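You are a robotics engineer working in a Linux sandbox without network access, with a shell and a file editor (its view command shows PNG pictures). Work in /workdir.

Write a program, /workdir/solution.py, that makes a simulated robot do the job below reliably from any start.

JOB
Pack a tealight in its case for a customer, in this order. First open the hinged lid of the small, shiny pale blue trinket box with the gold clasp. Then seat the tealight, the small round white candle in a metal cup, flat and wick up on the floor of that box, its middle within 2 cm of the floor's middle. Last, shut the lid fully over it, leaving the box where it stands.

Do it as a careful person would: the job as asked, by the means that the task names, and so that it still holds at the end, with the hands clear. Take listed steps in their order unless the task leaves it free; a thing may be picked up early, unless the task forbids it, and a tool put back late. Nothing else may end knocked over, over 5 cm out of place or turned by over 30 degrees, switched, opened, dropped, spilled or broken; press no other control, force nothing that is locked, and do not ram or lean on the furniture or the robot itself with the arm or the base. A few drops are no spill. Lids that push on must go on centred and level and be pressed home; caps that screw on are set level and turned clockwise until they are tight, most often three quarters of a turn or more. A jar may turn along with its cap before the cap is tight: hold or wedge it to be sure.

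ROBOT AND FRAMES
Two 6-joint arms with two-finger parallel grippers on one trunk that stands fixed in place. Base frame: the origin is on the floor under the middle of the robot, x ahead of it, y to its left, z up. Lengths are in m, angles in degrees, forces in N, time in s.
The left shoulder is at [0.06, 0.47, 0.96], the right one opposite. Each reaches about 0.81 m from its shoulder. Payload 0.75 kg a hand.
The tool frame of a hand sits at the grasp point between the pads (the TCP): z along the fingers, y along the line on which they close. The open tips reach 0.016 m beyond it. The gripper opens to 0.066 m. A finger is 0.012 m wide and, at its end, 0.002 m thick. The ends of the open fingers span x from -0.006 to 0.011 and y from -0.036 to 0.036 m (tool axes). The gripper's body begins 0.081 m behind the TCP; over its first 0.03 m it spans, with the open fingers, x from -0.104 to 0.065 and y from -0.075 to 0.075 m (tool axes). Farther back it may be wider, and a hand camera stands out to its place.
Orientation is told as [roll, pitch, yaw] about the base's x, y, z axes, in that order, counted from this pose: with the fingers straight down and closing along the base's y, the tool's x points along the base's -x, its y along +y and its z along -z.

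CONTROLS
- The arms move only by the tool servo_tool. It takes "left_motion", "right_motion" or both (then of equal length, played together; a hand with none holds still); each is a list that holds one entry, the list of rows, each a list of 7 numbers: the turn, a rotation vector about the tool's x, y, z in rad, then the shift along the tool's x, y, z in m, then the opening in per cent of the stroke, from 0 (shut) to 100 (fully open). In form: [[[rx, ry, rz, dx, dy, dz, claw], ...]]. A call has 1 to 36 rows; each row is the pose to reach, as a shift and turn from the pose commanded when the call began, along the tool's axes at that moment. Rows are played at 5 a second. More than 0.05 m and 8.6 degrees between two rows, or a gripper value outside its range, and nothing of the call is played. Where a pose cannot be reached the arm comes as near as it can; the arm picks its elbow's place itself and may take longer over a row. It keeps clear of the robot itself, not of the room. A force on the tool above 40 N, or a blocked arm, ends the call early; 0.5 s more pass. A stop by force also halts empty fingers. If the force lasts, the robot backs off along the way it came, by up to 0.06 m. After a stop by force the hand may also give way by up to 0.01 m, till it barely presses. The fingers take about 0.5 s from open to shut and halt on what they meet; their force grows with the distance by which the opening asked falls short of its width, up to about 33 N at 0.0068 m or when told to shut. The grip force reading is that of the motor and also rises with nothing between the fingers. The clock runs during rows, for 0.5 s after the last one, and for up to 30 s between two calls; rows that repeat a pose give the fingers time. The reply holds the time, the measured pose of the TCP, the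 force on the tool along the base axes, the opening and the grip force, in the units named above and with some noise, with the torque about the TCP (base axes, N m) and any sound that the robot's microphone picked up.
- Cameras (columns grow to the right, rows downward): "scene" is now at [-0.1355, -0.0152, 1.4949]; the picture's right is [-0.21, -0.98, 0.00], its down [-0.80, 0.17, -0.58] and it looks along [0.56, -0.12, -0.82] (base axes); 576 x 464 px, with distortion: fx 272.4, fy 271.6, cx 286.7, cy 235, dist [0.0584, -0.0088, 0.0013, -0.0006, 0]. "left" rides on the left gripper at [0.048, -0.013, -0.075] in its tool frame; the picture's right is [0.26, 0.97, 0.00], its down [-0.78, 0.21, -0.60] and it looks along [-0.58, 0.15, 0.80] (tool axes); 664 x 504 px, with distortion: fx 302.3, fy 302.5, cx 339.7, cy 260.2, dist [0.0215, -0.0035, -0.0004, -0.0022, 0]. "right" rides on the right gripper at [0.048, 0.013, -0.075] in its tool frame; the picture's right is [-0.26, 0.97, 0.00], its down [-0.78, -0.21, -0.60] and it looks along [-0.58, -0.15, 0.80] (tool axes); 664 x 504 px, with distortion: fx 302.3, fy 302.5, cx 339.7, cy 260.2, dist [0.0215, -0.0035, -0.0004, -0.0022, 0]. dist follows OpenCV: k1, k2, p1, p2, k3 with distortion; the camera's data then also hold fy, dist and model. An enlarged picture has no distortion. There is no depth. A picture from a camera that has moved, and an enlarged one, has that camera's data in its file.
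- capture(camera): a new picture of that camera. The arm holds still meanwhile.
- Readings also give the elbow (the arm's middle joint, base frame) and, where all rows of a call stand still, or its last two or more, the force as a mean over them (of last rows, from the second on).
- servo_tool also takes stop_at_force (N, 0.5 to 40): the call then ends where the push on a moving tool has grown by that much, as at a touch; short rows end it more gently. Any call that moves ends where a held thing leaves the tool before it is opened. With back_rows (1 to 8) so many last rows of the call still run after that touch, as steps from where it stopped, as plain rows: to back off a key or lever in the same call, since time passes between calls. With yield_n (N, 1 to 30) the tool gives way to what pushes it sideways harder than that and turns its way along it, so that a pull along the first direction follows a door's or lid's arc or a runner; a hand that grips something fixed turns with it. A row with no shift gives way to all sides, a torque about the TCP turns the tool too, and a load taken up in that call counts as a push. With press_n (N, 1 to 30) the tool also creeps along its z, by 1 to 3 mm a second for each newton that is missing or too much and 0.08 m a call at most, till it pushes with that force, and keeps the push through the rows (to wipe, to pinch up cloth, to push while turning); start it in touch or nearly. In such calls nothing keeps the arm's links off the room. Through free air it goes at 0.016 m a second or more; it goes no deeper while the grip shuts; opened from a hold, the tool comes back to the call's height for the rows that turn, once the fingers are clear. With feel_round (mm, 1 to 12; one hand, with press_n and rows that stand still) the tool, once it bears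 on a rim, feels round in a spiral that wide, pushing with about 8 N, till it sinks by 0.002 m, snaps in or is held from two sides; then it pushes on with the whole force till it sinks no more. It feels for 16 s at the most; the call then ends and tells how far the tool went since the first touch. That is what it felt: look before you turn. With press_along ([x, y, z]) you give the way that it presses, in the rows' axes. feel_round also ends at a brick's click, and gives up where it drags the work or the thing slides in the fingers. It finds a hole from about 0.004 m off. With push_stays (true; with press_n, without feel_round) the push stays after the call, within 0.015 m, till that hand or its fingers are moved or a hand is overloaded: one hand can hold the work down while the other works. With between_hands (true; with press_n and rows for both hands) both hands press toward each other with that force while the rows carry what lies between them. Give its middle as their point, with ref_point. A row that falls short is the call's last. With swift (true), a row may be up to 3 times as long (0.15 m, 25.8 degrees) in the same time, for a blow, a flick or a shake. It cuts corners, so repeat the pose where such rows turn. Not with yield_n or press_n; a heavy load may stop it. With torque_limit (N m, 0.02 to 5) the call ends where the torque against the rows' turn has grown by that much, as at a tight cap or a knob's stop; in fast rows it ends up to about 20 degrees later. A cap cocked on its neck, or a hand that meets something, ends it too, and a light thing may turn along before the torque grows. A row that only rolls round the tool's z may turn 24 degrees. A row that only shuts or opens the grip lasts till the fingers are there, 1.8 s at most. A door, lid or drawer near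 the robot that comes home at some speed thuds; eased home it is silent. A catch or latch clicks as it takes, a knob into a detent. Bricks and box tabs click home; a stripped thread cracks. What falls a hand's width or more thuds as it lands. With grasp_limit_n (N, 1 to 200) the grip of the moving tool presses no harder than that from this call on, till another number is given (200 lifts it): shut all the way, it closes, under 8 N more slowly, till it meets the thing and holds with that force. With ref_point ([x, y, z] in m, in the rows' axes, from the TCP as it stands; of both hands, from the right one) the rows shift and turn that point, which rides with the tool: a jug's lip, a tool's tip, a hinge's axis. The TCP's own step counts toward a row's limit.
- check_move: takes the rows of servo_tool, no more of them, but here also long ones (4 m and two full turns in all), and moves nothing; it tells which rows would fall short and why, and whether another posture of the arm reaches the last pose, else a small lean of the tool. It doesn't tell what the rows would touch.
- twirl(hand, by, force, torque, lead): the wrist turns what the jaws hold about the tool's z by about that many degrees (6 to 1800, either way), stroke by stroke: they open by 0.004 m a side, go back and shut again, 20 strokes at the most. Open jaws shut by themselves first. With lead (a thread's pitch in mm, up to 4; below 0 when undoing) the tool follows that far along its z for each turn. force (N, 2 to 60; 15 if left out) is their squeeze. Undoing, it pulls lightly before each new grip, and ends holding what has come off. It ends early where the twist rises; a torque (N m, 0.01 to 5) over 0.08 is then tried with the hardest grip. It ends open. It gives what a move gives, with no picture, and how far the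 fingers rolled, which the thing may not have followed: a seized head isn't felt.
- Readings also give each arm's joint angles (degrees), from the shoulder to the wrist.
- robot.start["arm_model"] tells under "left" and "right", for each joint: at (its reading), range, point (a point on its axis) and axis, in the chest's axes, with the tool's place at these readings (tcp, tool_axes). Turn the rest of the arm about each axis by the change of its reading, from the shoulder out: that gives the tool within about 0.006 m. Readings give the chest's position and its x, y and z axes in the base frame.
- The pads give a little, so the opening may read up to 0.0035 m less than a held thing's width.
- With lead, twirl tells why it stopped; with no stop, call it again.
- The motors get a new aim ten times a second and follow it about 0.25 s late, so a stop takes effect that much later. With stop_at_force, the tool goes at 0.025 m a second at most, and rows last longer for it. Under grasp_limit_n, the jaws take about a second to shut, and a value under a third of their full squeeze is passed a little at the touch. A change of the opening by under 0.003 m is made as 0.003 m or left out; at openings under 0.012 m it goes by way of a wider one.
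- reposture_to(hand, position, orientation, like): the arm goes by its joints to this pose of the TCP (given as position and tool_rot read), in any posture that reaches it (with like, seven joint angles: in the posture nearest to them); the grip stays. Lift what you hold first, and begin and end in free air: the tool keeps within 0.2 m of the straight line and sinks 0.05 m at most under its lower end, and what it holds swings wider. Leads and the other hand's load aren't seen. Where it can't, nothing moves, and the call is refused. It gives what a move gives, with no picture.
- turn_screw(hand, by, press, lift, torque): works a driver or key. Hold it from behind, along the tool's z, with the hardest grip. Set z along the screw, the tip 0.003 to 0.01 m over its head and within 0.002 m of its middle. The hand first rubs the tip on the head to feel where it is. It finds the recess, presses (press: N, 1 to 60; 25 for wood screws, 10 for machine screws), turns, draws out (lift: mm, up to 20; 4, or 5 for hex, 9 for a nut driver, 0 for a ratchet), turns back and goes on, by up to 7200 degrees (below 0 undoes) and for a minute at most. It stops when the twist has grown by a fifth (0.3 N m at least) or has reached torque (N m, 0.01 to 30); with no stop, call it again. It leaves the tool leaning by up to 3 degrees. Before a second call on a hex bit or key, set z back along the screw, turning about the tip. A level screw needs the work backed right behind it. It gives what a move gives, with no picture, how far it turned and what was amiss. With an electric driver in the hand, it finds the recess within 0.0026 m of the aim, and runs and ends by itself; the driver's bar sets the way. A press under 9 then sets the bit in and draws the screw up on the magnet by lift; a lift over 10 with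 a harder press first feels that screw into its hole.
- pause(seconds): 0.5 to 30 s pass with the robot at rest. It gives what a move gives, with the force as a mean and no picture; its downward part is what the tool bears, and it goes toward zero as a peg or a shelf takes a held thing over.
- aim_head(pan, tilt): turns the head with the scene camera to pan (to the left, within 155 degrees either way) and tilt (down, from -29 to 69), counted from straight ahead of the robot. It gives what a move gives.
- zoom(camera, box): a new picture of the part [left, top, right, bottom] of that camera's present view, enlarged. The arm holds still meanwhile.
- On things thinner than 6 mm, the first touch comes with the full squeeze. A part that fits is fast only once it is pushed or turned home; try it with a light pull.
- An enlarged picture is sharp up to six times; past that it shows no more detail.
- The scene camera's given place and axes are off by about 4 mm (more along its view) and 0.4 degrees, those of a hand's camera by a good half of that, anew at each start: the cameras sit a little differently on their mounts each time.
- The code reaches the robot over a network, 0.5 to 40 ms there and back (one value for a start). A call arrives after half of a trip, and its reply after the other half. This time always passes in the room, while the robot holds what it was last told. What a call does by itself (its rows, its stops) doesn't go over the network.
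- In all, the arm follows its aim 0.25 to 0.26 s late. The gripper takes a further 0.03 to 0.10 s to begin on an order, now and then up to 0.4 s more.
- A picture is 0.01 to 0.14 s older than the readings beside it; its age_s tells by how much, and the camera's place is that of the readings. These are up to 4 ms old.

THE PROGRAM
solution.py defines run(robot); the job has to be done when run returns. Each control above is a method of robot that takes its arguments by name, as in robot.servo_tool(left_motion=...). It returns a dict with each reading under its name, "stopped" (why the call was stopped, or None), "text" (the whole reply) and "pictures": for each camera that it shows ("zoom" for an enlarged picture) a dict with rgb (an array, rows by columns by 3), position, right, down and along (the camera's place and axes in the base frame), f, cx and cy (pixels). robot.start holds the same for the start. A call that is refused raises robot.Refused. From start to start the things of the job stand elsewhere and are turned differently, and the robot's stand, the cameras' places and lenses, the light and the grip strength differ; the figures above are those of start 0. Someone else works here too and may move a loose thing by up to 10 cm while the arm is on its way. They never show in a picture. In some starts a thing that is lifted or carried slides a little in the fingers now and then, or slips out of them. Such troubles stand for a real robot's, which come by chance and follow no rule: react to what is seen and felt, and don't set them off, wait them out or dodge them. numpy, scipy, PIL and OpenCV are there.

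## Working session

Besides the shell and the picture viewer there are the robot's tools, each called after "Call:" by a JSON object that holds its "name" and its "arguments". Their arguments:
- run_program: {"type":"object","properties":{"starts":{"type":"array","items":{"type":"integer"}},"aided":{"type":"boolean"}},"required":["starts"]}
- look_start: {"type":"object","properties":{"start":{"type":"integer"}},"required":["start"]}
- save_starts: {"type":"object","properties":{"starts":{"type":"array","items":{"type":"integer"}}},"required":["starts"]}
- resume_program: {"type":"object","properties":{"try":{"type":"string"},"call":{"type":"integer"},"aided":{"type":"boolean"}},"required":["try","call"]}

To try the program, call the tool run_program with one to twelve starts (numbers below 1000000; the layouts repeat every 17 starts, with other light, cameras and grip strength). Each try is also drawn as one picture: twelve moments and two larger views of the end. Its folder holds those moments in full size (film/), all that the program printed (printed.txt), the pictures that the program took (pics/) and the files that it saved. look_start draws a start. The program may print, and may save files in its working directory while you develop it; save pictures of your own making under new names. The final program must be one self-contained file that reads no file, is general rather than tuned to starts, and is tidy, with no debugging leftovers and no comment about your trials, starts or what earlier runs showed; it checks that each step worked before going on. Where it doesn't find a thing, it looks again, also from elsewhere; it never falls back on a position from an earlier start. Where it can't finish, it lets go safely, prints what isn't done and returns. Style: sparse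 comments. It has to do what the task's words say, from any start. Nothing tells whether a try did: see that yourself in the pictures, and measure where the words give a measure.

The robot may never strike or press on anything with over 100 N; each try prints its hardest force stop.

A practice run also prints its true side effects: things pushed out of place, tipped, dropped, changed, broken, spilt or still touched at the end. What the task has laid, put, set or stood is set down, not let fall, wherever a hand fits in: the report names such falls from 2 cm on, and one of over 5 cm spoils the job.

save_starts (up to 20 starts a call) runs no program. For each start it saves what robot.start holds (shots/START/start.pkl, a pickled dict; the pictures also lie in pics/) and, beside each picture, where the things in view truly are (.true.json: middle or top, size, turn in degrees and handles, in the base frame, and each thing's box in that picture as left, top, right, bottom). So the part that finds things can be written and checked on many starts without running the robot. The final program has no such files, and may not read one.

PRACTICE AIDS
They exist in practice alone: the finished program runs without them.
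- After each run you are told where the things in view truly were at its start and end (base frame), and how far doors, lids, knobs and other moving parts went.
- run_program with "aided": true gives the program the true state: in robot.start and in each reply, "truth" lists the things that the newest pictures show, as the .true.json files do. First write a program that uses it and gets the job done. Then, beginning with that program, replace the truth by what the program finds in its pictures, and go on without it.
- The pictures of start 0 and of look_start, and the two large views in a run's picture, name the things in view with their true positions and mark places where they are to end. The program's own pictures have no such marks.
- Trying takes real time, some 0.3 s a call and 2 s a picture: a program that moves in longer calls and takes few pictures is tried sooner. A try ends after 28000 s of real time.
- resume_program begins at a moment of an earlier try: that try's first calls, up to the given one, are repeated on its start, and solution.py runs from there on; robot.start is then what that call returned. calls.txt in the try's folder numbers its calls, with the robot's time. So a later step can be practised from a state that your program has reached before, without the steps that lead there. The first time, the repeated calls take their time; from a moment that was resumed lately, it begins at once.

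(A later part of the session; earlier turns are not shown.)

View /tmp/m.png

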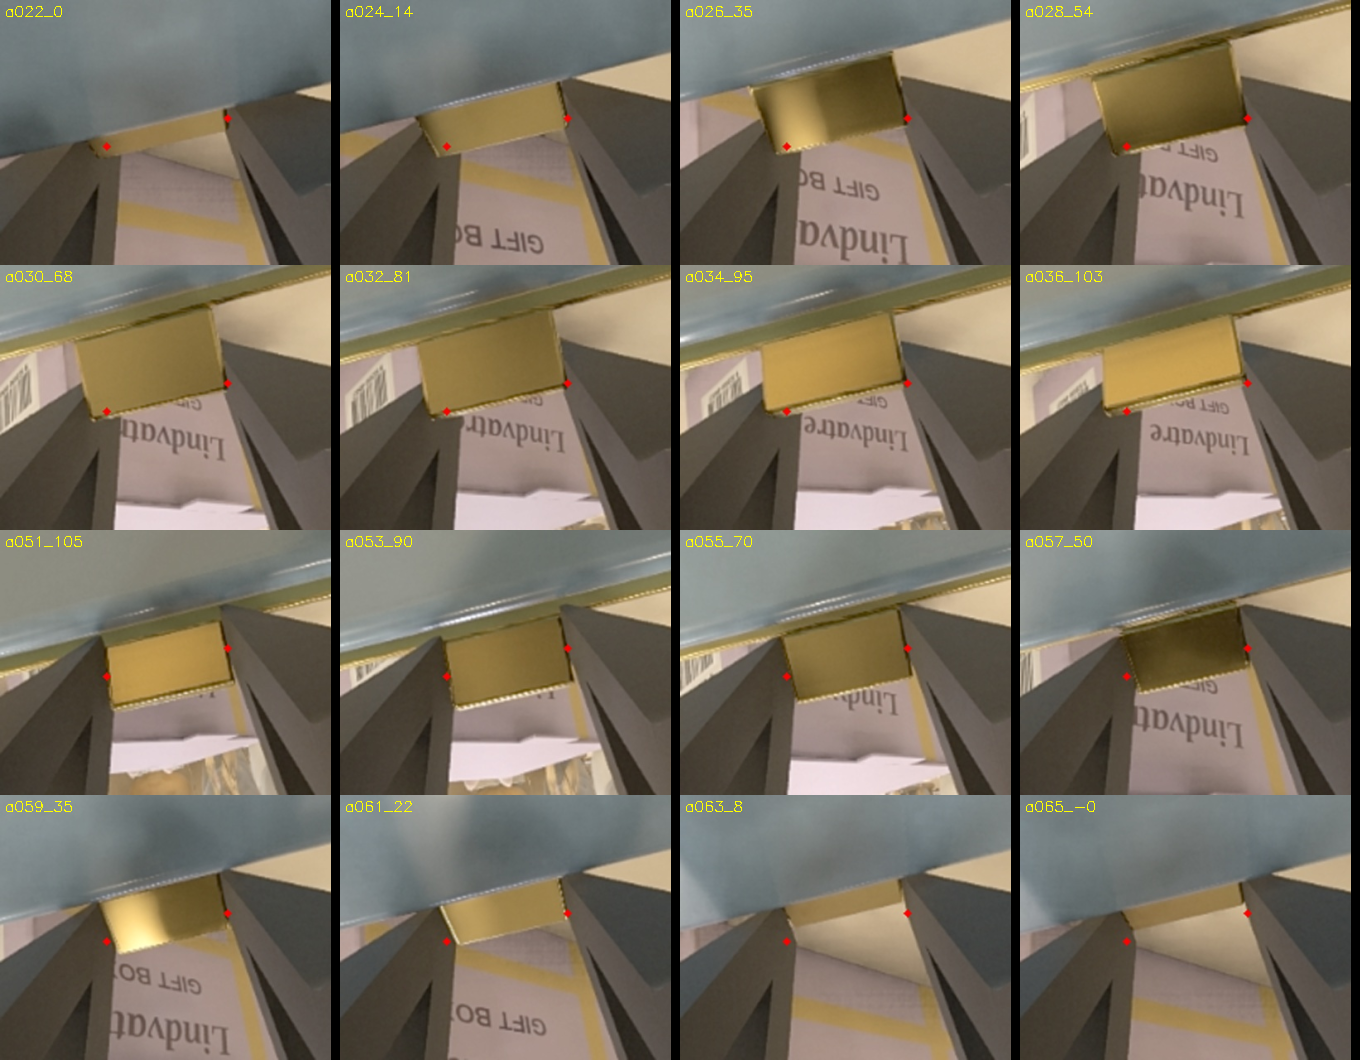

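```bash
cd /workdir/dev; ls; cat mk.sh; wc -l p*.py; cat p1.py
```

```text
arc.py
base.py
dbg.py
lay.py
mk.sh
mont.py
p1.py
p2.py
p3.py
p4.py
short.py
show.sh
vis.py
#!/bin/bash
# mk.sh [final] : assemble solution.py
cd /workdir/dev
if [ "$1" = final ]; then cat p1.py p2.py p3.py p4.py > ../solution.py; else cat p1.py p2.py p3.py p4.py dbg.py $1 > ../solution.py; fi
python3 -m py_compile ../solution.py && wc -l ../solution.py
  369 p1.py
  185 p2.py
  211 p3.py
  344 p4.py
 1109 total
"""Open the trinket box, seat the tealight on its floor and shut the lid.

Lengths are in metres and angles in degrees. The box's frame has its origin under
the middle of the box, x toward the clasp and z up.
"""
from collections import namedtuple
from itertools import product

import cv2
import numpy as np
from scipy import ndimage
from scipy.spatial.transform import Rotation

COUNTER = 0.92
WORK_MIDDLE, WORK_HALF = np.array([0.47, 0.05, COUNTER]), (0.27, 0.45)
UP = np.array([0.0, 0.0, 1.0])
FINGERS_DOWN = np.diag([-1.0, 1.0, -1.0])
STROKE = 0.066
PAD = np.array([0.003, 0.0, 0.009])

BOX = np.array([0.0425, 0.060, 0.045])
WALL = 0.0045
FLOOR = 0.005
HINGE = np.array([-0.0445, 0.0, 0.045])
LID_OPEN = 105.0
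TAB = np.array([0.055, 0.0, 0.048])
TAB_WIDTH = 0.024
CANDLE_RADIUS = 0.019
CANDLE_HEIGHT = 0.016
RELEASE_GAP = 0.046
PINCH_FORCE, GRIP_FORCE = 3, 14
TRIES = 12

Part = namedtuple("Part", "centre axes half rounding blue")
Fit = namedtuple("Fit", "position axes lid score seen")
Plan = namedtuple("Plan", "cost arm x position axes")


class Setback(Exception):
    """A step did not work out and may be tried again."""


def turn(order, *angles):
    angles = np.stack(np.broadcast_arrays(*angles), -1)
    flat = Rotation.from_euler(order, angles.reshape(-1, len(order)), degrees=True)
    return flat.as_matrix().reshape(angles.shape[:-1] + (3, 3))


def tool_axes(yaw, tilt, roll=0.0):
    return turn("ZYX", yaw, -tilt, roll) @ FINGERS_DOWN


def length(v):
    return np.linalg.norm(v, axis=-1)


def unit(v):
    return v / (length(v)[..., None] + 1e-12)


def ring(count):
    a = np.arange(count) * 2 * np.pi / count
    return np.c_[np.cos(a), np.sin(a), 0 * a]


# ---------------------------------------------------------------- shapes

def box_parts(lid):
    """Body, lid, the lid's gold plate and the clasp, as rounded blocks."""
    swing = turn("Y", -lid)

    def on_lid(centre, half, rounding, blue):
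        return Part(HINGE + swing @ (centre - HINGE), swing, np.array(half), rounding, blue)

    return [Part(UP * BOX[2] / 2, np.eye(3), BOX * [1, 1, 0.5], 0.004, True),
            on_lid((0, 0, 0.052), (0.0412, 0.0587, 0.0046), 0.004, True),
            on_lid((0, 0, 0.0464), (0.0428, 0.0607, 0.0012), 0, False),
            on_lid((0.0495, 0, 0.0481), (0.0078, TAB_WIDTH / 2, 0.0025), 0, False)]


def block_distance(points, centre, half):
    q = np.abs(points - centre) - half
    return length(np.maximum(q, 0)) + np.minimum(q.max(-1), 0)


def ray_depths(parts, eye, points):
    """Where the rays from the eye enter each part; 1 is at the points themselves."""
    depths = []
    for part in parts:
        start, ray = (eye - part.centre) @ part.axes, (points - eye) @ part.axes + 1e-12
        half = part.half - 0.3 * part.rounding
        a, b = (-half - start) / ray, (half - start) / ray
        enter, leave = np.minimum(a, b).max(1), np.maximum(a, b).min(1)
        depths.append(np.where((enter < leave) & (enter > 0), enter, np.inf))
    return np.array(depths)


def silhouette(part, eye, spacing=0.003):
    eye, core = (eye - part.centre) @ part.axes, part.half - part.rounding
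    points, normals = [np.zeros((0, 3))], [np.zeros((0, 3))]
    for a, i, j in ((0, 1, 2), (1, 2, 0), (2, 0, 1)):
        count = int(2 * (core[a] - 0.001) / spacing)
        for si, sj in ((-1, -1), (-1, 1), (1, -1), (1, 1)):
            if count < 2 or (si * eye[i] > part.half[i]) == (sj * eye[j] > part.half[j]):
                continue
            edge, out = np.zeros((count, 3)), np.zeros(3)
            edge[:, a] = (np.arange(count) - (count - 1) / 2) * spacing
            edge[:, i], edge[:, j] = si * core[i], sj * core[j]
            out[i], out[j] = eye[j] - edge[0, j], edge[0, i] - eye[i]
            out = unit(out) * np.sign(out[i] * si + out[j] * sj)
            points.append(edge + part.rounding * out)
            normals.append(np.tile(out, (count, 1)))
    return part.centre + np.vstack(points) @ part.axes.T, np.vstack(normals) @ part.axes.T


def box_edges(eye, lid):
    """Visible borders between blue, background and gold: points, normals away from the bluer side, parts."""
    parts = box_parts(lid)
    outlines = [silhouette(part, eye) for part in parts]
    points, normals = (np.vstack(column) for column in zip(*outlines))
    owner = np.repeat(np.arange(len(parts)), [len(p) for p, _ in outlines])
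    own = owner, np.arange(len(owner))
    inside, on, beside = (ray_depths(parts, eye, points + step * normals) for step in (-0.001, 0, 0.0012))
    inside[own], on[own], beside[own] = np.minimum(inside[own], 1), np.inf, np.inf
    blue = np.array([1 if part.blue else -1 for part in parts])
    side = np.sign(blue[inside.argmin(0)] - blue[beside.argmin(0)] * np.isfinite(beside.min(0)))
    keep = (on.min(0) > 0.99) & (side != 0)
    if lid < 20:
        keep &= (owner > 0) | (points[:, 2] < BOX[2] - 0.006)
    return points[keep], (normals * side[:, None])[keep], owner[keep]


def finger_corners(gap, side, depths):
    """Corners of a finger's cross-sections at these distances from its tip."""
    d = np.asarray(depths)
    front = np.interp(d, [0, 0.05, 0.062, 0.072], [0.0085, 0.019, 0.031, 0.024])
    back = np.interp(d, [0, 0.065, 0.072], [-0.0017, -0.027, -0.02])
    inner, outer = gap / 2 + np.minimum(0.1 * d, 0.004), gap / 2 + np.minimum(0.002 + 0.4 * d, 0.027)
    return np.stack([np.c_[x, side * y, 0.016 - d]
                     for x, y in ((front, outer), (back, inner), (front, inner), (back, outer))])


def block_frame(low, high, spacing=0.011):
    ticks = [np.linspace(a, b, int(np.ceil((b - a) / spacing)) + 1) for a, b in zip(low, high)]
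    grid = np.stack(np.meshgrid(*ticks, indexing="ij"), -1).reshape(-1, 3)
    return grid[(np.isclose(grid, low) | np.isclose(grid, high)).sum(1) >= 2]


HAND_BODY = np.vstack([
    block_frame((-0.035, -0.077, -0.103), (0.022, 0.077, -0.073)),
    block_frame((0.038, -0.022, -0.093), (0.064, 0.022, -0.069), 0.022),
    block_frame((-0.105, -0.024, -0.135), (-0.085, 0.024, -0.092), 0.024),
    block_frame((-0.085, -0.022, -0.135), (-0.040, 0.022, -0.107), 0.015),
    block_frame((-0.040, -0.030, -0.230), (0.030, 0.030, -0.110), 0.030)])


def hand_points(gap):
    fingers = [finger_corners(gap, side, np.arange(0, 0.09, 0.006)).reshape(-1, 3) for side in (-1, 1)]
    return np.vstack(fingers + [HAND_BODY])


# ---------------------------------------------------------------- pictures

class View:
    """A picture with its camera."""

    def __init__(self, picture):
        self.rgb = np.ascontiguousarray(picture["rgb"])
        self.eye = np.array(picture["position"], float)
        self.axes = np.array([picture[k] for k in ("right", "down", "along")], float).T
        self.focal = np.array([picture["f"], picture.get("fy", picture["f"])])
        self.middle = np.array([picture["cx"], picture["cy"]])
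        self.dist = picture.get("dist", np.zeros(5))
        self.size = np.array(self.rgb.shape[1::-1])
        self.hidden = np.zeros(self.rgb.shape[:2], np.float32)
        smooth = cv2.GaussianBlur(self.rgb.astype(np.float32), (0, 0), 0.8)
        red, green, blue = np.moveaxis(smooth, 2, 0)
        self.logs = np.log(smooth + 20)
        self.blueness = (blue - red) / (blue + red + 30)
        self.goldlessness = self.blueness + 0.25 * self.logs[..., 2]
        self.whiteness = np.log(np.minimum(red, blue) + 20)
        self.darkness = -np.log((red + green + blue) / 3 + 20)

    def project(self, points):
        local = (points - self.eye) @ self.axes
        x, y = np.moveaxis(np.clip(local[..., :2] / np.maximum(local[..., 2:], 1e-3), -3, 3), -1, 0)
        k1, k2, p1, p2, k3 = self.dist
        r2 = np.minimum(x * x + y * y, 3)
        radial = 1 + k1 * r2 + k2 * r2 ** 2 + k3 * r2 ** 3
        bent = np.stack([x * radial + 2 * p1 * x * y + p2 * (r2 + 2 * x * x),
                         y * radial + 2 * p2 * x * y + p1 * (r2 + 2 * y * y)], -1)
        return bent * self.focal + self.middle

    def pixels_per_metre(self, point):
        return self.focal[0] / ((point - self.eye) @ self.axes[:, 2])

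    def read(self, image, points, outside=np.nan):
        return pixel_values(image, self.project(points), outside)

    def colours(self, points):
        return np.stack([self.read(self.logs[..., c], points, 0) for c in range(3)], -1)

    def open_at(self, points):
        return self.read(self.hidden, points, 1.0) < 0.5


def pixel_values(image, pixels, outside=np.nan):
    return ndimage.map_coordinates(image, [pixels[..., 1], pixels[..., 0]], order=1, cval=outside)


def outline_mask(view, shapes, margin):
    mask = np.zeros(view.hidden.shape, np.uint8)
    for points in shapes:
        cv2.fillConvexPoly(mask, cv2.convexHull(np.round(view.project(points)).astype(np.int32)), 1)
    disc = cv2.getStructuringElement(cv2.MORPH_ELLIPSE, (2 * margin + 1,) * 2)
    return cv2.dilate(mask, disc).astype(np.float32)


def match_edges(view, images, which, points, normals, reach):
    """The steepest fall of the image within reach of each model edge: pixel, normal, height."""
    at = view.project(points)
    along = view.project(points + 0.001 * unit(np.cross(normals, points - view.eye))) - at
    across = unit(along[:, ::-1] * [-1, 1])
    across *= np.sign(((view.project(points + 0.001 * normals) - at) * across).sum(1))[:, None]
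    steps = np.arange(-reach - 2, reach + 2.1, 0.5)
    line = at[:, None] + steps[:, None] * across[:, None]
    values = np.choose(which[:, None], [pixel_values(image, line) for image in images])
    values[pixel_values(view.hidden, line, 1.0) > 0.01] = np.nan
    fall, steps = np.nan_to_num(values[:, :-6] - values[:, 6:]), steps[3:-3]
    k = np.clip((fall * np.exp(-0.5 * (steps / reach) ** 2)).argmax(1), 1, len(steps) - 2)
    a, b, c = (fall[np.arange(len(at)), k + i] for i in (-1, 0, 1))
    offset = steps[k] + 0.5 * np.clip((a - c) / (2 * np.minimum(a - 2 * b + c, -1e-6)), -1, 1)
    return at + offset[:, None] * across, across, b


def fit_edges(view, images, edges, position, axes, lid, pivot, doubt, reaches, contrast):
    """Move a model onto the picture's edges.

    edges(eye, lid) gives points, normals, weights, which ride on the lid and which image shows them.
    doubt is the prior spread of the shift, of the turn about the pivot and of the lid's angle.
    """
    doubt, x = np.asarray(doubt, float), np.zeros(7)

    def pose():
        spin = Rotation.from_rotvec(x[3:6], degrees=True).as_matrix()
        return pivot + x[:3] + spin @ (position - pivot), spin @ axes

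    for reach in reaches:
        p, R = pose()
        angle = lid + x[6]
        points, normals, trust, riding, which = edges((view.eye - p) @ R, angle)
        if len(points) < 8:
            return Fit(p, R, angle, 0.0, 0.0)
        seen = view.open_at(p + points @ R.T)
        target, across, fall = match_edges(view, images, which, p + points @ R.T, normals @ R.T, reach)
        weight = trust * np.clip((fall / contrast - 0.25) / 0.75, 0, 1)
        for _ in range(3):
            p, R = pose()
            sweep = np.radians(np.cross(points - HINGE, [0, 1, 0])) * riding[:, None] @ R.T
            world = p + points @ R.T + sweep * (lid + x[6] - angle)
            at = view.project(world)
            miss = ((target - at) * across).sum(1)
            slope = np.stack([((view.project(world + 1e-4 * e) - at) * across).sum(1) / 1e-4
                              for e in np.eye(3)], 1)
            J = np.c_[slope, np.radians(np.cross(world - pivot - x[:3], slope)), (slope * sweep).sum(1)] * doubt
            w = weight / (1 + (4 * miss / reach) ** 2) / (1 + reach / 2) ** 2
            x += doubt * np.linalg.solve(J.T @ (J * w[:, None]) + np.eye(7),
                                         J.T @ (w * miss) - x / (doubt + 1e-12))
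    good = (weight * (np.abs(miss) < reach / 2))[seen].sum()
    return Fit(*pose(), lid + x[6], good / (trust[seen].sum() + 1), trust[seen].sum())


def fit_rigid(view, image, points, normals, position, axes, doubt, reaches, contrast):
    none = np.zeros(len(points), int)
    edges = points, normals, none + 1, none, none
    return fit_edges(view, [image], lambda *_: edges, position, axes, 0, position, doubt + [0], reaches, contrast)


def fit_box(view, position, axes, lid, pivot, doubt, reaches):
    def edges(eye, angle):
        points, normals, owner = box_edges(eye, angle)
        faint = (owner == 0) & (points[:, 2] < BOX[2] - 0.006)
        gold = (owner > 1) & (lid > 20)
        return points, normals, np.where(faint, 0.2, np.where(owner > 1, 0.6, 1.0)), owner > 0, gold.astype(int)

    return fit_edges(view, [view.blueness, view.goldlessness], edges, position, axes, lid, pivot, doubt, reaches, 0.12)


def fit_candle(view, top, axes, doubt, reaches):
    """Fit the rim of the tealight, where the colour of its wax ends."""
    out = ring(60)
    wax = np.median(view.colours(top + 0.008 * out), 0)
    change = view.logs - wax
    likeness = -length(change - 0.85 * change.mean(2, keepdims=True))
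    return fit_rigid(view, likeness, out * CANDLE_RADIUS, out, top, axes, doubt, reaches, 0.06)


def plan_grid(middle, half, step):
    ticks = [np.arange(m - h, m + h, step) for m, h in zip(middle, half)]
    return np.stack(np.meshgrid(*ticks, [middle[2]], indexing="ij"), -1)[:, :, 0]


def peaks(score, size, count):
    score = np.nan_to_num(score, nan=-9)
    found = np.argwhere((score == ndimage.maximum_filter(score, size)) & (score > -9))
    return [tuple(k) for k in found[np.argsort(-score[tuple(found.T)])[:count]]]


def box_guesses(view, middle, half, lid):
    """Poses of the box in an overview, the likeliest first."""
    grid = plan_grid(middle + UP * (0.045 if lid < 20 else 0.06), half, 0.005)
    blue = np.nan_to_num(view.read(view.blueness, grid), nan=-0.2)
    blob = ndimage.gaussian_filter(blue, 5) - 0.7 * ndimage.gaussian_filter(blue, 18)
    fits = []
    for k in peaks(blob, 17, 3):
        for yaw in range(0, 360, 30):
            axes = turn("Z", yaw)
            guess = np.r_[grid[k][:2], middle[2]] + axes[:, 0] * (0 if lid < 20 else 0.015)
            fits.append(fit_box(view, guess, axes, lid, guess, [0.05, 0.05, 0.008, 0, 0, 40, 0], (18, 14, 10, 6, 4, 3)))
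    return sorted(fits, key=lambda fit: -fit.score)


def clasp_contrast(view, position, axes):
    """How much the place of the shut lid's clasp stands out from the places beside it."""
    def colour(y):
        spots = np.array([(x, y + dy, 0.0495) for x in (0.05, 0.052, 0.054, 0.0555) for dy in (-0.005, 0, 0.005)])
        return np.stack([view.read(view.rgb[..., c].astype(float), position + spots @ axes.T, 0) for c in range(3)], 1)

    return min(length(colour(0) - colour(y)).mean() for y in (-0.02, 0.02))


def candle_guesses(view, middle, half, count=4):
    """Places at the height of middle where a white disc of the tealight's size shows."""
    step = 0.002
    grid = plan_grid(middle, half, step)
    white = ndimage.gaussian_filter(np.nan_to_num(view.read(view.whiteness, grid), nan=4.5), 0.8)
    warm = ndimage.gaussian_filter(np.nan_to_num(view.read(view.blueness, grid), nan=-0.2), 0.8)

    def falls(image):
        def shifted(v):
            return ndimage.shift(image, -np.round(v[:2] / step), order=0, mode="nearest")
        return np.array([shifted(v * 0.013) - shifted(v * 0.023) for v in ring(16)])

    inside = ndimage.uniform_filter(white, 11)
    uneven = np.sqrt(np.maximum(ndimage.uniform_filter(white ** 2, 11) - inside ** 2, 0))
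    rim = np.sort(np.minimum(falls(white), 0.4), 0)[2:10].mean(0) + np.clip(falls(warm), 0, 0.1).mean(0)
    score = np.where(view.open_at(grid), rim - uneven, np.nan)
    return [grid[k] for k in peaks(score, 15, count) if score[k] > 0.04]


def wick_contrast(view, top, axes):
    """How much darker the darkest spot near the middle is than the wax around it."""
    spots = plan_grid(np.array([0, 0, 0.001]), (0.005, 0.005), 0.0004).reshape(-1, 3)
    wax = view.read(view.whiteness, top + ring(24) * 0.011 @ axes.T, 0)
    return np.median(wax) - view.read(view.whiteness, top + spots @ axes.T, 9).min()


def bare_counter(view, around):
    """Pixels of the evenly coloured top that surrounds this point, soft shadows included."""
    logs = np.log(cv2.GaussianBlur(view.rgb.astype(np.float32), (0, 0), 1.3) + 10)
    tint = logs - logs.mean(2, keepdims=True)
    crisp = np.abs(logs - cv2.GaussianBlur(logs, (0, 0), 2)).max(2)
    crisp = ndimage.grey_closing(crisp, 3) + np.hypot(*np.gradient(tint, axis=(0, 1))).max(2)
    near = np.clip(view.project(around + ring(90) * 0.13).astype(int), 0, view.size - 1)
    usual = np.median(tint[near[:, 1], near[:, 0]], 0)
    plain = ndimage.binary_opening((crisp < 0.028) & (length(tint - usual) < 0.16), np.ones((5, 5)))
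    labels = ndimage.label(plain)[0]
    votes = np.bincount(labels[near[:, 1], near[:, 0]], minlength=2)
    return ndimage.binary_dilation(labels == votes[1:].argmax() + 1, iterations=3)
```

```bash
cd /workdir/dev; cat p2.py p3.py
```

```text
# ---------------------------------------------------------------- arms

def rotate(axes, vectors):
    return (axes @ np.asarray(vectors)[..., None])[..., 0]


def transposed(axes):
    return np.swapaxes(axes, -1, -2)


def placed(points, position, axes):
    """The points of one frame at each of several poses."""
    return position[..., None, :] + points @ transposed(axes)


def angle_between(a, b):
    return np.degrees(np.arccos(np.clip((unit(a) * unit(b)).sum(-1), -1, 1)))


class Arm:
    """One arm, with what has been learnt of its joints' slack and of where its hand truly is."""

    UPPER, FORE, HAND = 0.3059, 0.300, 0.1997
    SLACK = np.array([[0.15, 2.3, 0.7, 0.3, 0.35, 0.25], [-0.15, 0.25, -0.25, -0.25, -0.3, -0.25]])

    def __init__(self, robot, name):
        self.robot, self.name = robot, name
        self.side = 1 if name == "left" else -1
        self.shoulder = np.array([0.06, 0.47 * self.side, 0.96])
        self.slack = self.SLACK.copy()
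        self.shift, self.lean, self.roll = np.zeros(3), np.eye(3), np.eye(3)
        self.parked = False
        self.load = None
        self.opening = STROKE
        self.way_out = None
        self.note(robot.start)
        self.aim = self.joints.copy()
        self.home = self.inverse(self.shoulder + [0.24, 0, 0.21], FINGERS_DOWN)[0]
        self.lens = View(robot.start["pictures"][name])
        position, axes = self.pose()
        self.lens.eye, self.lens.axes = (self.lens.eye - position) @ axes, axes.T @ self.lens.axes
        self.align_lens()

    def note(self, reply):
        q = reply[self.name + "_joint angles"]
        self.joints = np.array([-self.side * q[0], q[1] + 11.23, q[3] - 11.23,
                                -self.side * q[4], q[5], -self.side * q[6]])
        self.gap = reply[self.name + "_finger_gap"]

    def links(self, joints):
        """Elbow, wrist and the tool's axes as the motors read them."""
        q = np.moveaxis(joints, -1, 0)
        upper, fore = turn("ZY", q[0], q[1]), turn("ZY", q[0], q[1] + q[2])
        elbow = self.shoulder + self.UPPER * upper[..., 2]
        return elbow, elbow + self.FORE * fore[..., 2], fore @ turn("ZYZ", *q[3:])

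    def read_pose(self, joints):
        _, wrist, axes = self.links(joints)
        return wrist + self.HAND * axes[..., 2], axes

    def pose(self, joints=None):
        position, axes = self.read_pose(self.joints if joints is None else joints)
        return position + self.shift, self.lean @ axes @ self.roll

    def correct(self, position, axes):
        """Learn that the hand is truly at this pose."""
        read_position, read_axes = self.read_pose(self.joints)
        self.roll = turn("Z", Rotation.from_matrix(read_axes.T @ axes).as_rotvec(degrees=True)[2])
        self.shift, self.lean = position - read_position, axes @ (read_axes @ self.roll).T

    def inverse(self, position, axes):
        """Joint angles for a true pose, and how far the wrist then is from the shoulder."""
        axes = self.lean.T @ axes @ self.roll.T
        wrist = position - self.shift - self.HAND * axes[..., 2] - self.shoulder
        stretch = length(wrist)
        bend = np.arccos(np.clip((stretch ** 2 - self.UPPER ** 2 - self.FORE ** 2)
                                 / (2 * self.UPPER * self.FORE), -1, 0.99))
        lean = np.arccos(wrist[..., 2] / stretch) - np.arctan2(self.FORE * np.sin(bend),
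                                                               self.UPPER + self.FORE * np.cos(bend))
        pan = np.arctan2(wrist[..., 1], wrist[..., 0])
        rest = transposed(turn("ZY", np.degrees(pan), np.degrees(lean + bend))) @ axes
        joints = [pan, lean, bend, np.arctan2(rest[..., 1, 2], rest[..., 0, 2]),
                  np.arccos(np.clip(rest[..., 2, 2], -1, 1)), np.arctan2(rest[..., 2, 1], -rest[..., 2, 0])]
        return np.degrees(np.stack(joints, -1)), stretch

    def subdivided(self, way, step, degrees):
        position, axes = self.read_pose(way)
        turns = np.degrees(Rotation.from_matrix(transposed(axes[:-1]) @ axes[1:]).magnitude())
        turns = np.maximum(turns, np.abs(np.diff(way, axis=0)).max(1))
        counts = np.ceil(np.maximum(length(np.diff(position, axis=0)) / step, turns / degrees) + 1e-9)
        return np.vstack([np.linspace(a, b, int(n) + 1)[1:] for a, b, n in zip(way, way[1:], counts)])

    def play(self, aims, **options):
        for first in range(0, len(aims), 36):
            part = aims[first:first + 36]
            (origin, frame), (position, axes) = self.read_pose(self.aim), self.read_pose(part)
            rows = np.c_[Rotation.from_matrix(frame.T @ axes).as_rotvec(), (position - origin) @ frame,
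                         np.full(len(part), min(100, 100 * self.opening / STROKE))]
            reply = self.robot.servo_tool(**{self.name + "_motion": [rows.tolist()]}, **options)
            self.note(reply)
            self.aim = part[-1]
            if reply["stopped"]:
                self.aim = self.joints
                raise Setback(f"the {self.name} arm was stopped: {reply['stopped']}")

    def follow(self, way, step=0.025):
        """Go through these joint angles, aiming beyond them by each joint's slack."""
        aims, last = [self.aim], self.joints
        heading = np.full(6, -1)
        for goal in self.subdivided(np.vstack([self.joints, way]), step, 7):
            moves = np.abs(goal - last) > 0.06
            heading = np.where(moves, goal > last, heading)
            aims.append(np.where(moves, goal - self.slack[heading, range(6)], aims[-1]))
            last = np.where(moves, goal, last)
        self.play(self.subdivided(np.array(aims + aims[-1:]), 0.045, 8))
        return heading

    def settle(self, way, step=0.025, tolerance=0.0013):
        """Follow the way and correct its end till the readings agree."""
        goal = way[-1]
        for _ in range(4):
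            heading = self.follow(way, step)
            for j in np.flatnonzero(heading >= 0):
                k = heading[j], j
                felt = np.clip(self.joints[j] - self.aim[j], self.SLACK[k] - 0.9, self.SLACK[k] + 0.9)
                self.slack[k] += 0.7 * (felt - self.slack[k])
            way, miss = [goal], length(self.pose()[0] - self.pose(goal)[0])
            if miss < tolerance:
                return
        if miss > tolerance + 0.005:
            raise Setback(f"the {self.name} hand did not get where it was sent")

    def line(self, position, axes):
        """Joint angles along the straight way to a pose."""
        origin, frame = self.pose()
        share = np.linspace(0, 1, int(length(position - origin) / 0.012) + 2)[1:, None]
        turns = Rotation.from_rotvec(share * Rotation.from_matrix(frame.T @ axes).as_rotvec())
        return self.inverse(origin + share * (position - origin), frame @ turns.as_matrix())[0]

    def open_to(self, gap):
        self.opening = gap
        self.play(np.tile(self.aim, (3, 1)))

    def grip(self, force, width):
        self.opening = 0.0
        self.play(np.tile(self.aim, (4, 1)), grasp_limit_n=force)
        if not self.holds(width):
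            raise Setback(f"the {self.name} hand did not get a good hold")

    def holds(self, width):
        return -0.005 < self.gap - width < 0.003

    def reposture(self, joints):
        position, axes = self.read_pose(joints)
        angles = Rotation.from_matrix(axes @ FINGERS_DOWN).as_euler("xyz", degrees=True)
        self.note(self.robot.reposture_to(hand=self.name, position=position.tolist(), orientation=angles.tolist()))
        self.aim = joints

    def align_lens(self):
        """Find where the camera sits on its mount from the outline of the open fingers."""
        points, normals = [], []
        for side in (-1, 1):
            front, back = finger_corners(self.gap, side, np.arange(0.003, 0.04, 0.003))[:2]
            tip = np.linspace(*finger_corners(self.gap, side, [0.0])[1:3, 0], 9)
            for edge, normal in ((front, (1, 0.3 * side, 0)), (back, (-1, -0.5 * side, 0)), (tip, (0, -side, 0.5))):
                points.append(edge)
                normals.append(np.tile(unit(np.array(normal)), (len(edge), 1)))
        fit = fit_rigid(self.lens, self.lens.darkness, np.vstack(points), np.vstack(normals), np.zeros(3), np.eye(3),
                        [0.003] * 3 + [0] * 3, (25, 15, 8, 5, 4), 0.5)
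        if fit.score > 0.3:
            self.lens.eye = self.lens.eye - fit.position

    def blind_spots(self, load=None):
        """What the fingers and their load hide from the hand's camera."""
        shapes = [finger_corners(self.gap, side, np.arange(0, 0.08, 0.006)).reshape(-1, 3) for side in (-1, 1)]
        return outline_mask(self.lens, shapes + ([] if load is None else [load]), 6)

    def look(self):
        view = View(self.robot.capture(camera=self.name)["pictures"][self.name])
        position, axes = self.pose()
        view.eye, view.axes = position + axes @ self.lens.eye, axes @ self.lens.axes
        view.hidden = self.blind_spots()
        return view


# ---------------------------------------------------------------- planning

def over(value, limit, scale):
    return (np.maximum(value - limit, 0) / scale) ** 2


def search(cost, starts, spread, near=None):
    """Minimise a cost that takes many candidates at once, from the best few starts or close to near."""
    random = np.random.default_rng(0)
    pool = np.array(starts if near is None else [near], float)
    costs = np.concatenate([cost(pool[k:k + 100]) for k in range(0, len(pool), 100)])
    for k, (kept, tries) in enumerate([(12, 8)] * 4 + [(4, 15)] * 4 + [(2, 25)] * 4):
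        best = np.argsort(costs)[:kept]
        steps = random.normal(size=(len(best), tries, len(spread))) * spread * 0.82 ** k
        trial = np.hstack([pool[best, None], pool[best, None] + steps])
        scores = cost(trial.reshape(-1, len(spread))).reshape(len(best), -1)
        if near is not None:
            scores += 0.5 * length((trial - near) / (spread + 1e-9)) ** 2
        pool, costs = trial[range(len(best)), scores.argmin(1)], scores.min(1)
    return costs.min(), pool[costs.argmin()]


def candle_points(top, axes):
    rim = ring(12) * CANDLE_RADIUS
    return placed(np.vstack([rim, rim - UP * CANDLE_HEIGHT]), top, axes)


def box_corners(box):
    signs = np.array(list(product((-1, 1), repeat=3)))
    return [placed(placed(signs * part.half, part.centre, part.axes), box.position, box.axes)
            for part in box_parts(box.lid)]


class Clutter:
    """Distances to whatever else stands on the counter, judged from its outline in an overview."""

    CELL, TALLEST = 0.01, 0.125

    def __init__(self, view, box, shapes):
        plan = plan_grid(WORK_MIDDLE, WORK_HALF, self.CELL)
        self.origin = plan[0, 0]
        levels = np.arange(0, 0.25, self.CELL)
        cells = plan[:, :, None] + levels[:, None] * UP
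        bare = bare_counter(view, box.position).astype(np.float32)
        known = outline_mask(view, shapes, 8)
        self.bare = view.read(bare, plan, 0) > 0.5
        covered = view.read(np.maximum(bare, known), cells, 1) < 0.5
        footing = ndimage.binary_opening(covered[..., 0] & (np.cumsum(self.bare, 0) > 1), np.ones((3, 3)))
        labels = ndimage.label(footing)[0]
        footing &= np.bincount(labels.ravel())[labels] > 30
        solid = np.logical_and.accumulate(covered, 2) & footing[..., None] & (levels < self.TALLEST)
        self.distances = ndimage.distance_transform_edt(~solid, self.CELL) - self.CELL / 2

    def distance(self, points):
        index = np.moveaxis((points - self.origin) / self.CELL, -1, 0)
        return ndimage.map_coordinates(self.distances, index, order=1, mode="nearest")

    def free_spots(self, margin):
        spots = np.argwhere(ndimage.distance_transform_edt(self.bare, self.CELL) > margin)
        return self.origin + np.c_[spots * self.CELL, np.zeros(len(spots))]


class Planner:
    """Chooses hand poses that are within reach and clear of everything."""

    def __init__(self):
        self.box = self.clutter = None

    def box_distance(self, points, lid):
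        local = (points - self.box.position) @ self.box.axes
        body, top, plate, tab = box_parts(0)
        outside = block_distance(local, body.centre, body.half)
        hollow = block_distance(local, UP * BOX[2], BOX - [WALL, WALL, -1])
        on_lid = (local - HINGE) @ turn("Y", -np.asarray(lid, float)) + HINGE
        cover = np.minimum(block_distance(on_lid, top.centre, top.half - top.rounding) - top.rounding,
                           block_distance(on_lid, plate.centre, plate.half))
        return np.minimum(np.maximum(outside, -hollow), cover), block_distance(on_lid, tab.centre, tab.half)

    def room(self, arm, joints, gap, load=None, lid=None):
        """The least clearance of hand, load and forearm. With lid given, the clasp may be touched."""
        position, axes = arm.pose(joints)
        shape = hand_points(gap)
        elbow, wrist, _ = arm.links(joints)
        groups = [(placed(shape, position, axes), 0.06 * (0.016 - shape[:, 2])),
                  (np.moveaxis(np.linspace(elbow, wrist, 10), 0, -2), 0.035)]
        if load is not None:
            groups.append((placed(load, position, axes), 0))
        rooms = []
        for points, padding in groups:
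            box, tab = self.box_distance(points, self.box.lid if lid is None else lid)
            others = np.minimum(self.clutter.distance(points), points[..., 2] - COUNTER + 0.008)
            rooms.append((np.minimum(others, box if lid is not None else np.minimum(box, tab)) - padding).min(-1))
        return np.min(rooms, 0)

    def penalty(self, arm, position, axes, gap, wanted, **scene):
        """What speaks against each series of poses; the last axis runs along the series."""
        joints, stretch = arm.inverse(position, axes)
        lean, bend, roll = joints[..., 1], joints[..., 4], joints[..., 5]
        strain = (over(stretch, 0.57, 0.01) + over(stretch, 0.597, 0.0006) + over(lean, 73, 1)
                  + over(bend, 116, 1) + over(-bend, -15, 1) + over(np.abs(roll), 162, 1.2)
                  + over(np.abs(joints[..., 3]), 80, 5)).max(-1) + over(np.ptp(roll, axis=-1), 120, 1)
        hopeful = strain < strain.min() + 150
        crowding = np.full(len(strain), 100.0)
        room = self.room(arm, joints[hopeful], gap, **scene)
        crowding[hopeful] = (over(-room, -wanted, 0.002) + over(-room, -0.3 * wanted, 0.0005)).max(-1)
        return strain + crowding

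    def route(self, arm, goal, wanted):
        """Joint angles from here to the goal, raised at the shoulder wherever that is needed."""
        way = np.linspace(arm.joints, goal, 21)
        lifts = np.arange(0, 36, 1.5)
        raised = way[:, None] - lifts[:, None] * np.eye(6)[1]
        room = self.room(arm, raised, arm.gap, arm.load)
        share = np.linspace(0, 0.05, len(way))
        wanted = np.minimum(wanted, np.minimum(room[0, 0] + 3 * share, room[-1, 0] + 3 * share[::-1]))
        need = lifts[np.minimum(room - wanted[:, None], -1e-6).argmax(1)]
        way[:, 1] -= ndimage.maximum_filter1d(need, 3)
        return np.vstack([way, goal])

    def swinging(self, x, lids):
        """Poses that pinch the clasp's edges, with a pose off the clasp at either end.

        x holds the hand's lean at the start, middle and end, its twist at both ends, and its facing.
        """
        share = lids / LID_OPEN
        lean = x[:, :3] @ np.array([(1 - share) * (1 - 2 * share), 4 * share * (1 - share), share * (2 * share - 1)])
        twist = x[:, 3:5] @ np.array([1 - share, share])
        axes = self.box.axes @ turn("YXY", -lids, twist, lids + lean) @ turn("Z", x[:, 5:6]) @ FINGERS_DOWN
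        swing = self.box.axes @ turn("Y", -lids)
        position = self.box.position + self.box.axes @ HINGE + swing @ (TAB - HINGE) - axes @ PAD
        away = unit((0.3 + 4 * share[:, None]) * swing[..., 0] - axes[..., 2])
        position[:, [0, -1]] += 0.025 * away[:, [0, -1]]
        return position, axes

    def swing(self, arm, first, last, near=None):
        """How to carry the lid by its clasp from one angle to another."""
        def angles(count):
            return np.r_[first, first + (last - first) * np.sin(np.linspace(0, np.pi / 2, count)) ** 2, last]

        def cost(x):
            manner = (((x[:, 3:5] / 5) ** 2).sum(1) + ((x[:, 0] - x[:, 2] - 30) / 40) ** 2
                      + ((x[:, 0] - 15) / 25) ** 2 + ((x[:, 0] - 2 * x[:, 1] + x[:, 2]) / 15) ** 2 + 3 * (x[:, 5] == 0))
            wanted = np.r_[0.009, np.full(7, 0.003), 0.009]
            return manner + self.penalty(arm, *self.swinging(x, angles(7)), TAB_WIDTH + 0.006, wanted, lid=angles(7))

        starts = [(a, (a + b) / 2, b, twist, twist, facing) for a in range(-30, 50, 15) for b in range(-50, 70, 22)
                  for twist in (-8, 8) for facing in (0, 180)]
        value, x = search(cost, starts, np.array([7, 7, 7, 4, 4, 0]), near)
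        return Plan(value, arm, x, *(series[0] for series in self.swinging(x[None], angles(34))))

    def lowering(self, arm, x, foot, load=None):
        """Poses on the way down to a tealight that stands, or is to stand, at foot.

        x holds yaw, tilt, roll, a lean toward the shoulder at the top, and an offset from foot.
        """
        axes = tool_axes(*x.T[:3])
        tips = np.vstack([finger_corners(2 * CANDLE_RADIUS, side, [0.0])[:, 0] for side in (-1, 1)])
        if load is None:
            middle, height = PAD, 0.004 - (axes[:, 2] @ tips.T).min(1)
        else:
            middle, height = load.mean(0), -(axes[:, 2] @ np.vstack([load, tips]).T).min(1)
        middle_at = foot + np.c_[x[:, 4:], height + axes[:, 2] @ middle]
        share = np.linspace(1, 0, 4)
        about = unit(np.cross(foot - arm.shoulder, UP))
        leans = Rotation.from_rotvec(np.outer(x[:, 3:4] * share, about), degrees=True).as_matrix()
        axes = leans.reshape(-1, len(share), 3, 3) @ axes[:, None]
        rise = 0.056 if self.in_box(foot) else 0.045
        return middle_at[:, None] + np.outer(share, rise * UP) - axes @ middle, axes

    def handling(self, arm, foot, taking, tilt=None, near=None):
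        """How to take the tealight at foot or set it down there; tilt is that of a matching grasp."""
        load = None if taking else arm.load
        gap = STROKE if taking and not self.in_box(foot) else RELEASE_GAP

        def cost(x):
            position, axes = self.lowering(arm, x, foot, load)
            manner = (x[:, 3] / 6) ** 2 + (length(x[:, 4:]) / 0.003) ** 2
            if load is not None:
                manner += (angle_between(axes[:, -1] @ (load[0] - load[12]), UP) / 5) ** 2
            else:
                manner += (x[:, 2] / 4) ** 2 + over(np.abs(x[:, 1]), 35, 4)
                manner += ((x[:, 1] - 15) / 20) ** 2 if tilt is None else ((x[:, 1] - tilt) / 4) ** 2
            return manner + self.penalty(arm, position, axes, gap, 0.009)

        starts = list(product(range(-180, 180, 15), range(-30, 50, 10), [0], [4], [0], [0]))
        leeway = 0 if taking else 0.003
        value, x = search(cost, starts, np.array([10, 6, 4, 3, leeway, leeway]), near)
        return Plan(value, arm, x, *(series[0] for series in self.lowering(arm, x[None], foot, load)))

    def in_box(self, point):
        return bool((np.abs((point - self.box.position) @ self.box.axes)[:2] < BOX[:2]).all())

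    def viewpoint(self, arm, position, axes, marks, wanted):
        """A pose close to this one from which the hand's camera sees the marks."""
        arm.lens.hidden = arm.blind_spots(arm.load)

        def poses(x):
            return position + x[:, :3], axes @ turn("YX", x[:, 3], x[:, 4])

        def cost(x):
            p, R = poses(x)
            seen = arm.lens.open_at((marks - p[:, None]) @ R).mean(1)
            manner = (length(x[:, :3]) / 0.04) ** 2 + (length(x[:, 3:]) / 7) ** 2 + over(-seen, -0.9, 0.1)
            return manner + self.penalty(arm, p[:, None], R[:, None], arm.gap, wanted, load=arm.load)

        starts = [(x, y, z, lean, 0) for x, y in product((-0.06, 0, 0.06), repeat=2)
                  for z in (0.02, 0.06, 0.1) for lean in (-15, 0, 15)]
        _, x = search(cost, starts, np.array([0.02, 0.02, 0.02, 6, 4]))
        return arm.inverse(*poses(x[None]))[0][0]
```

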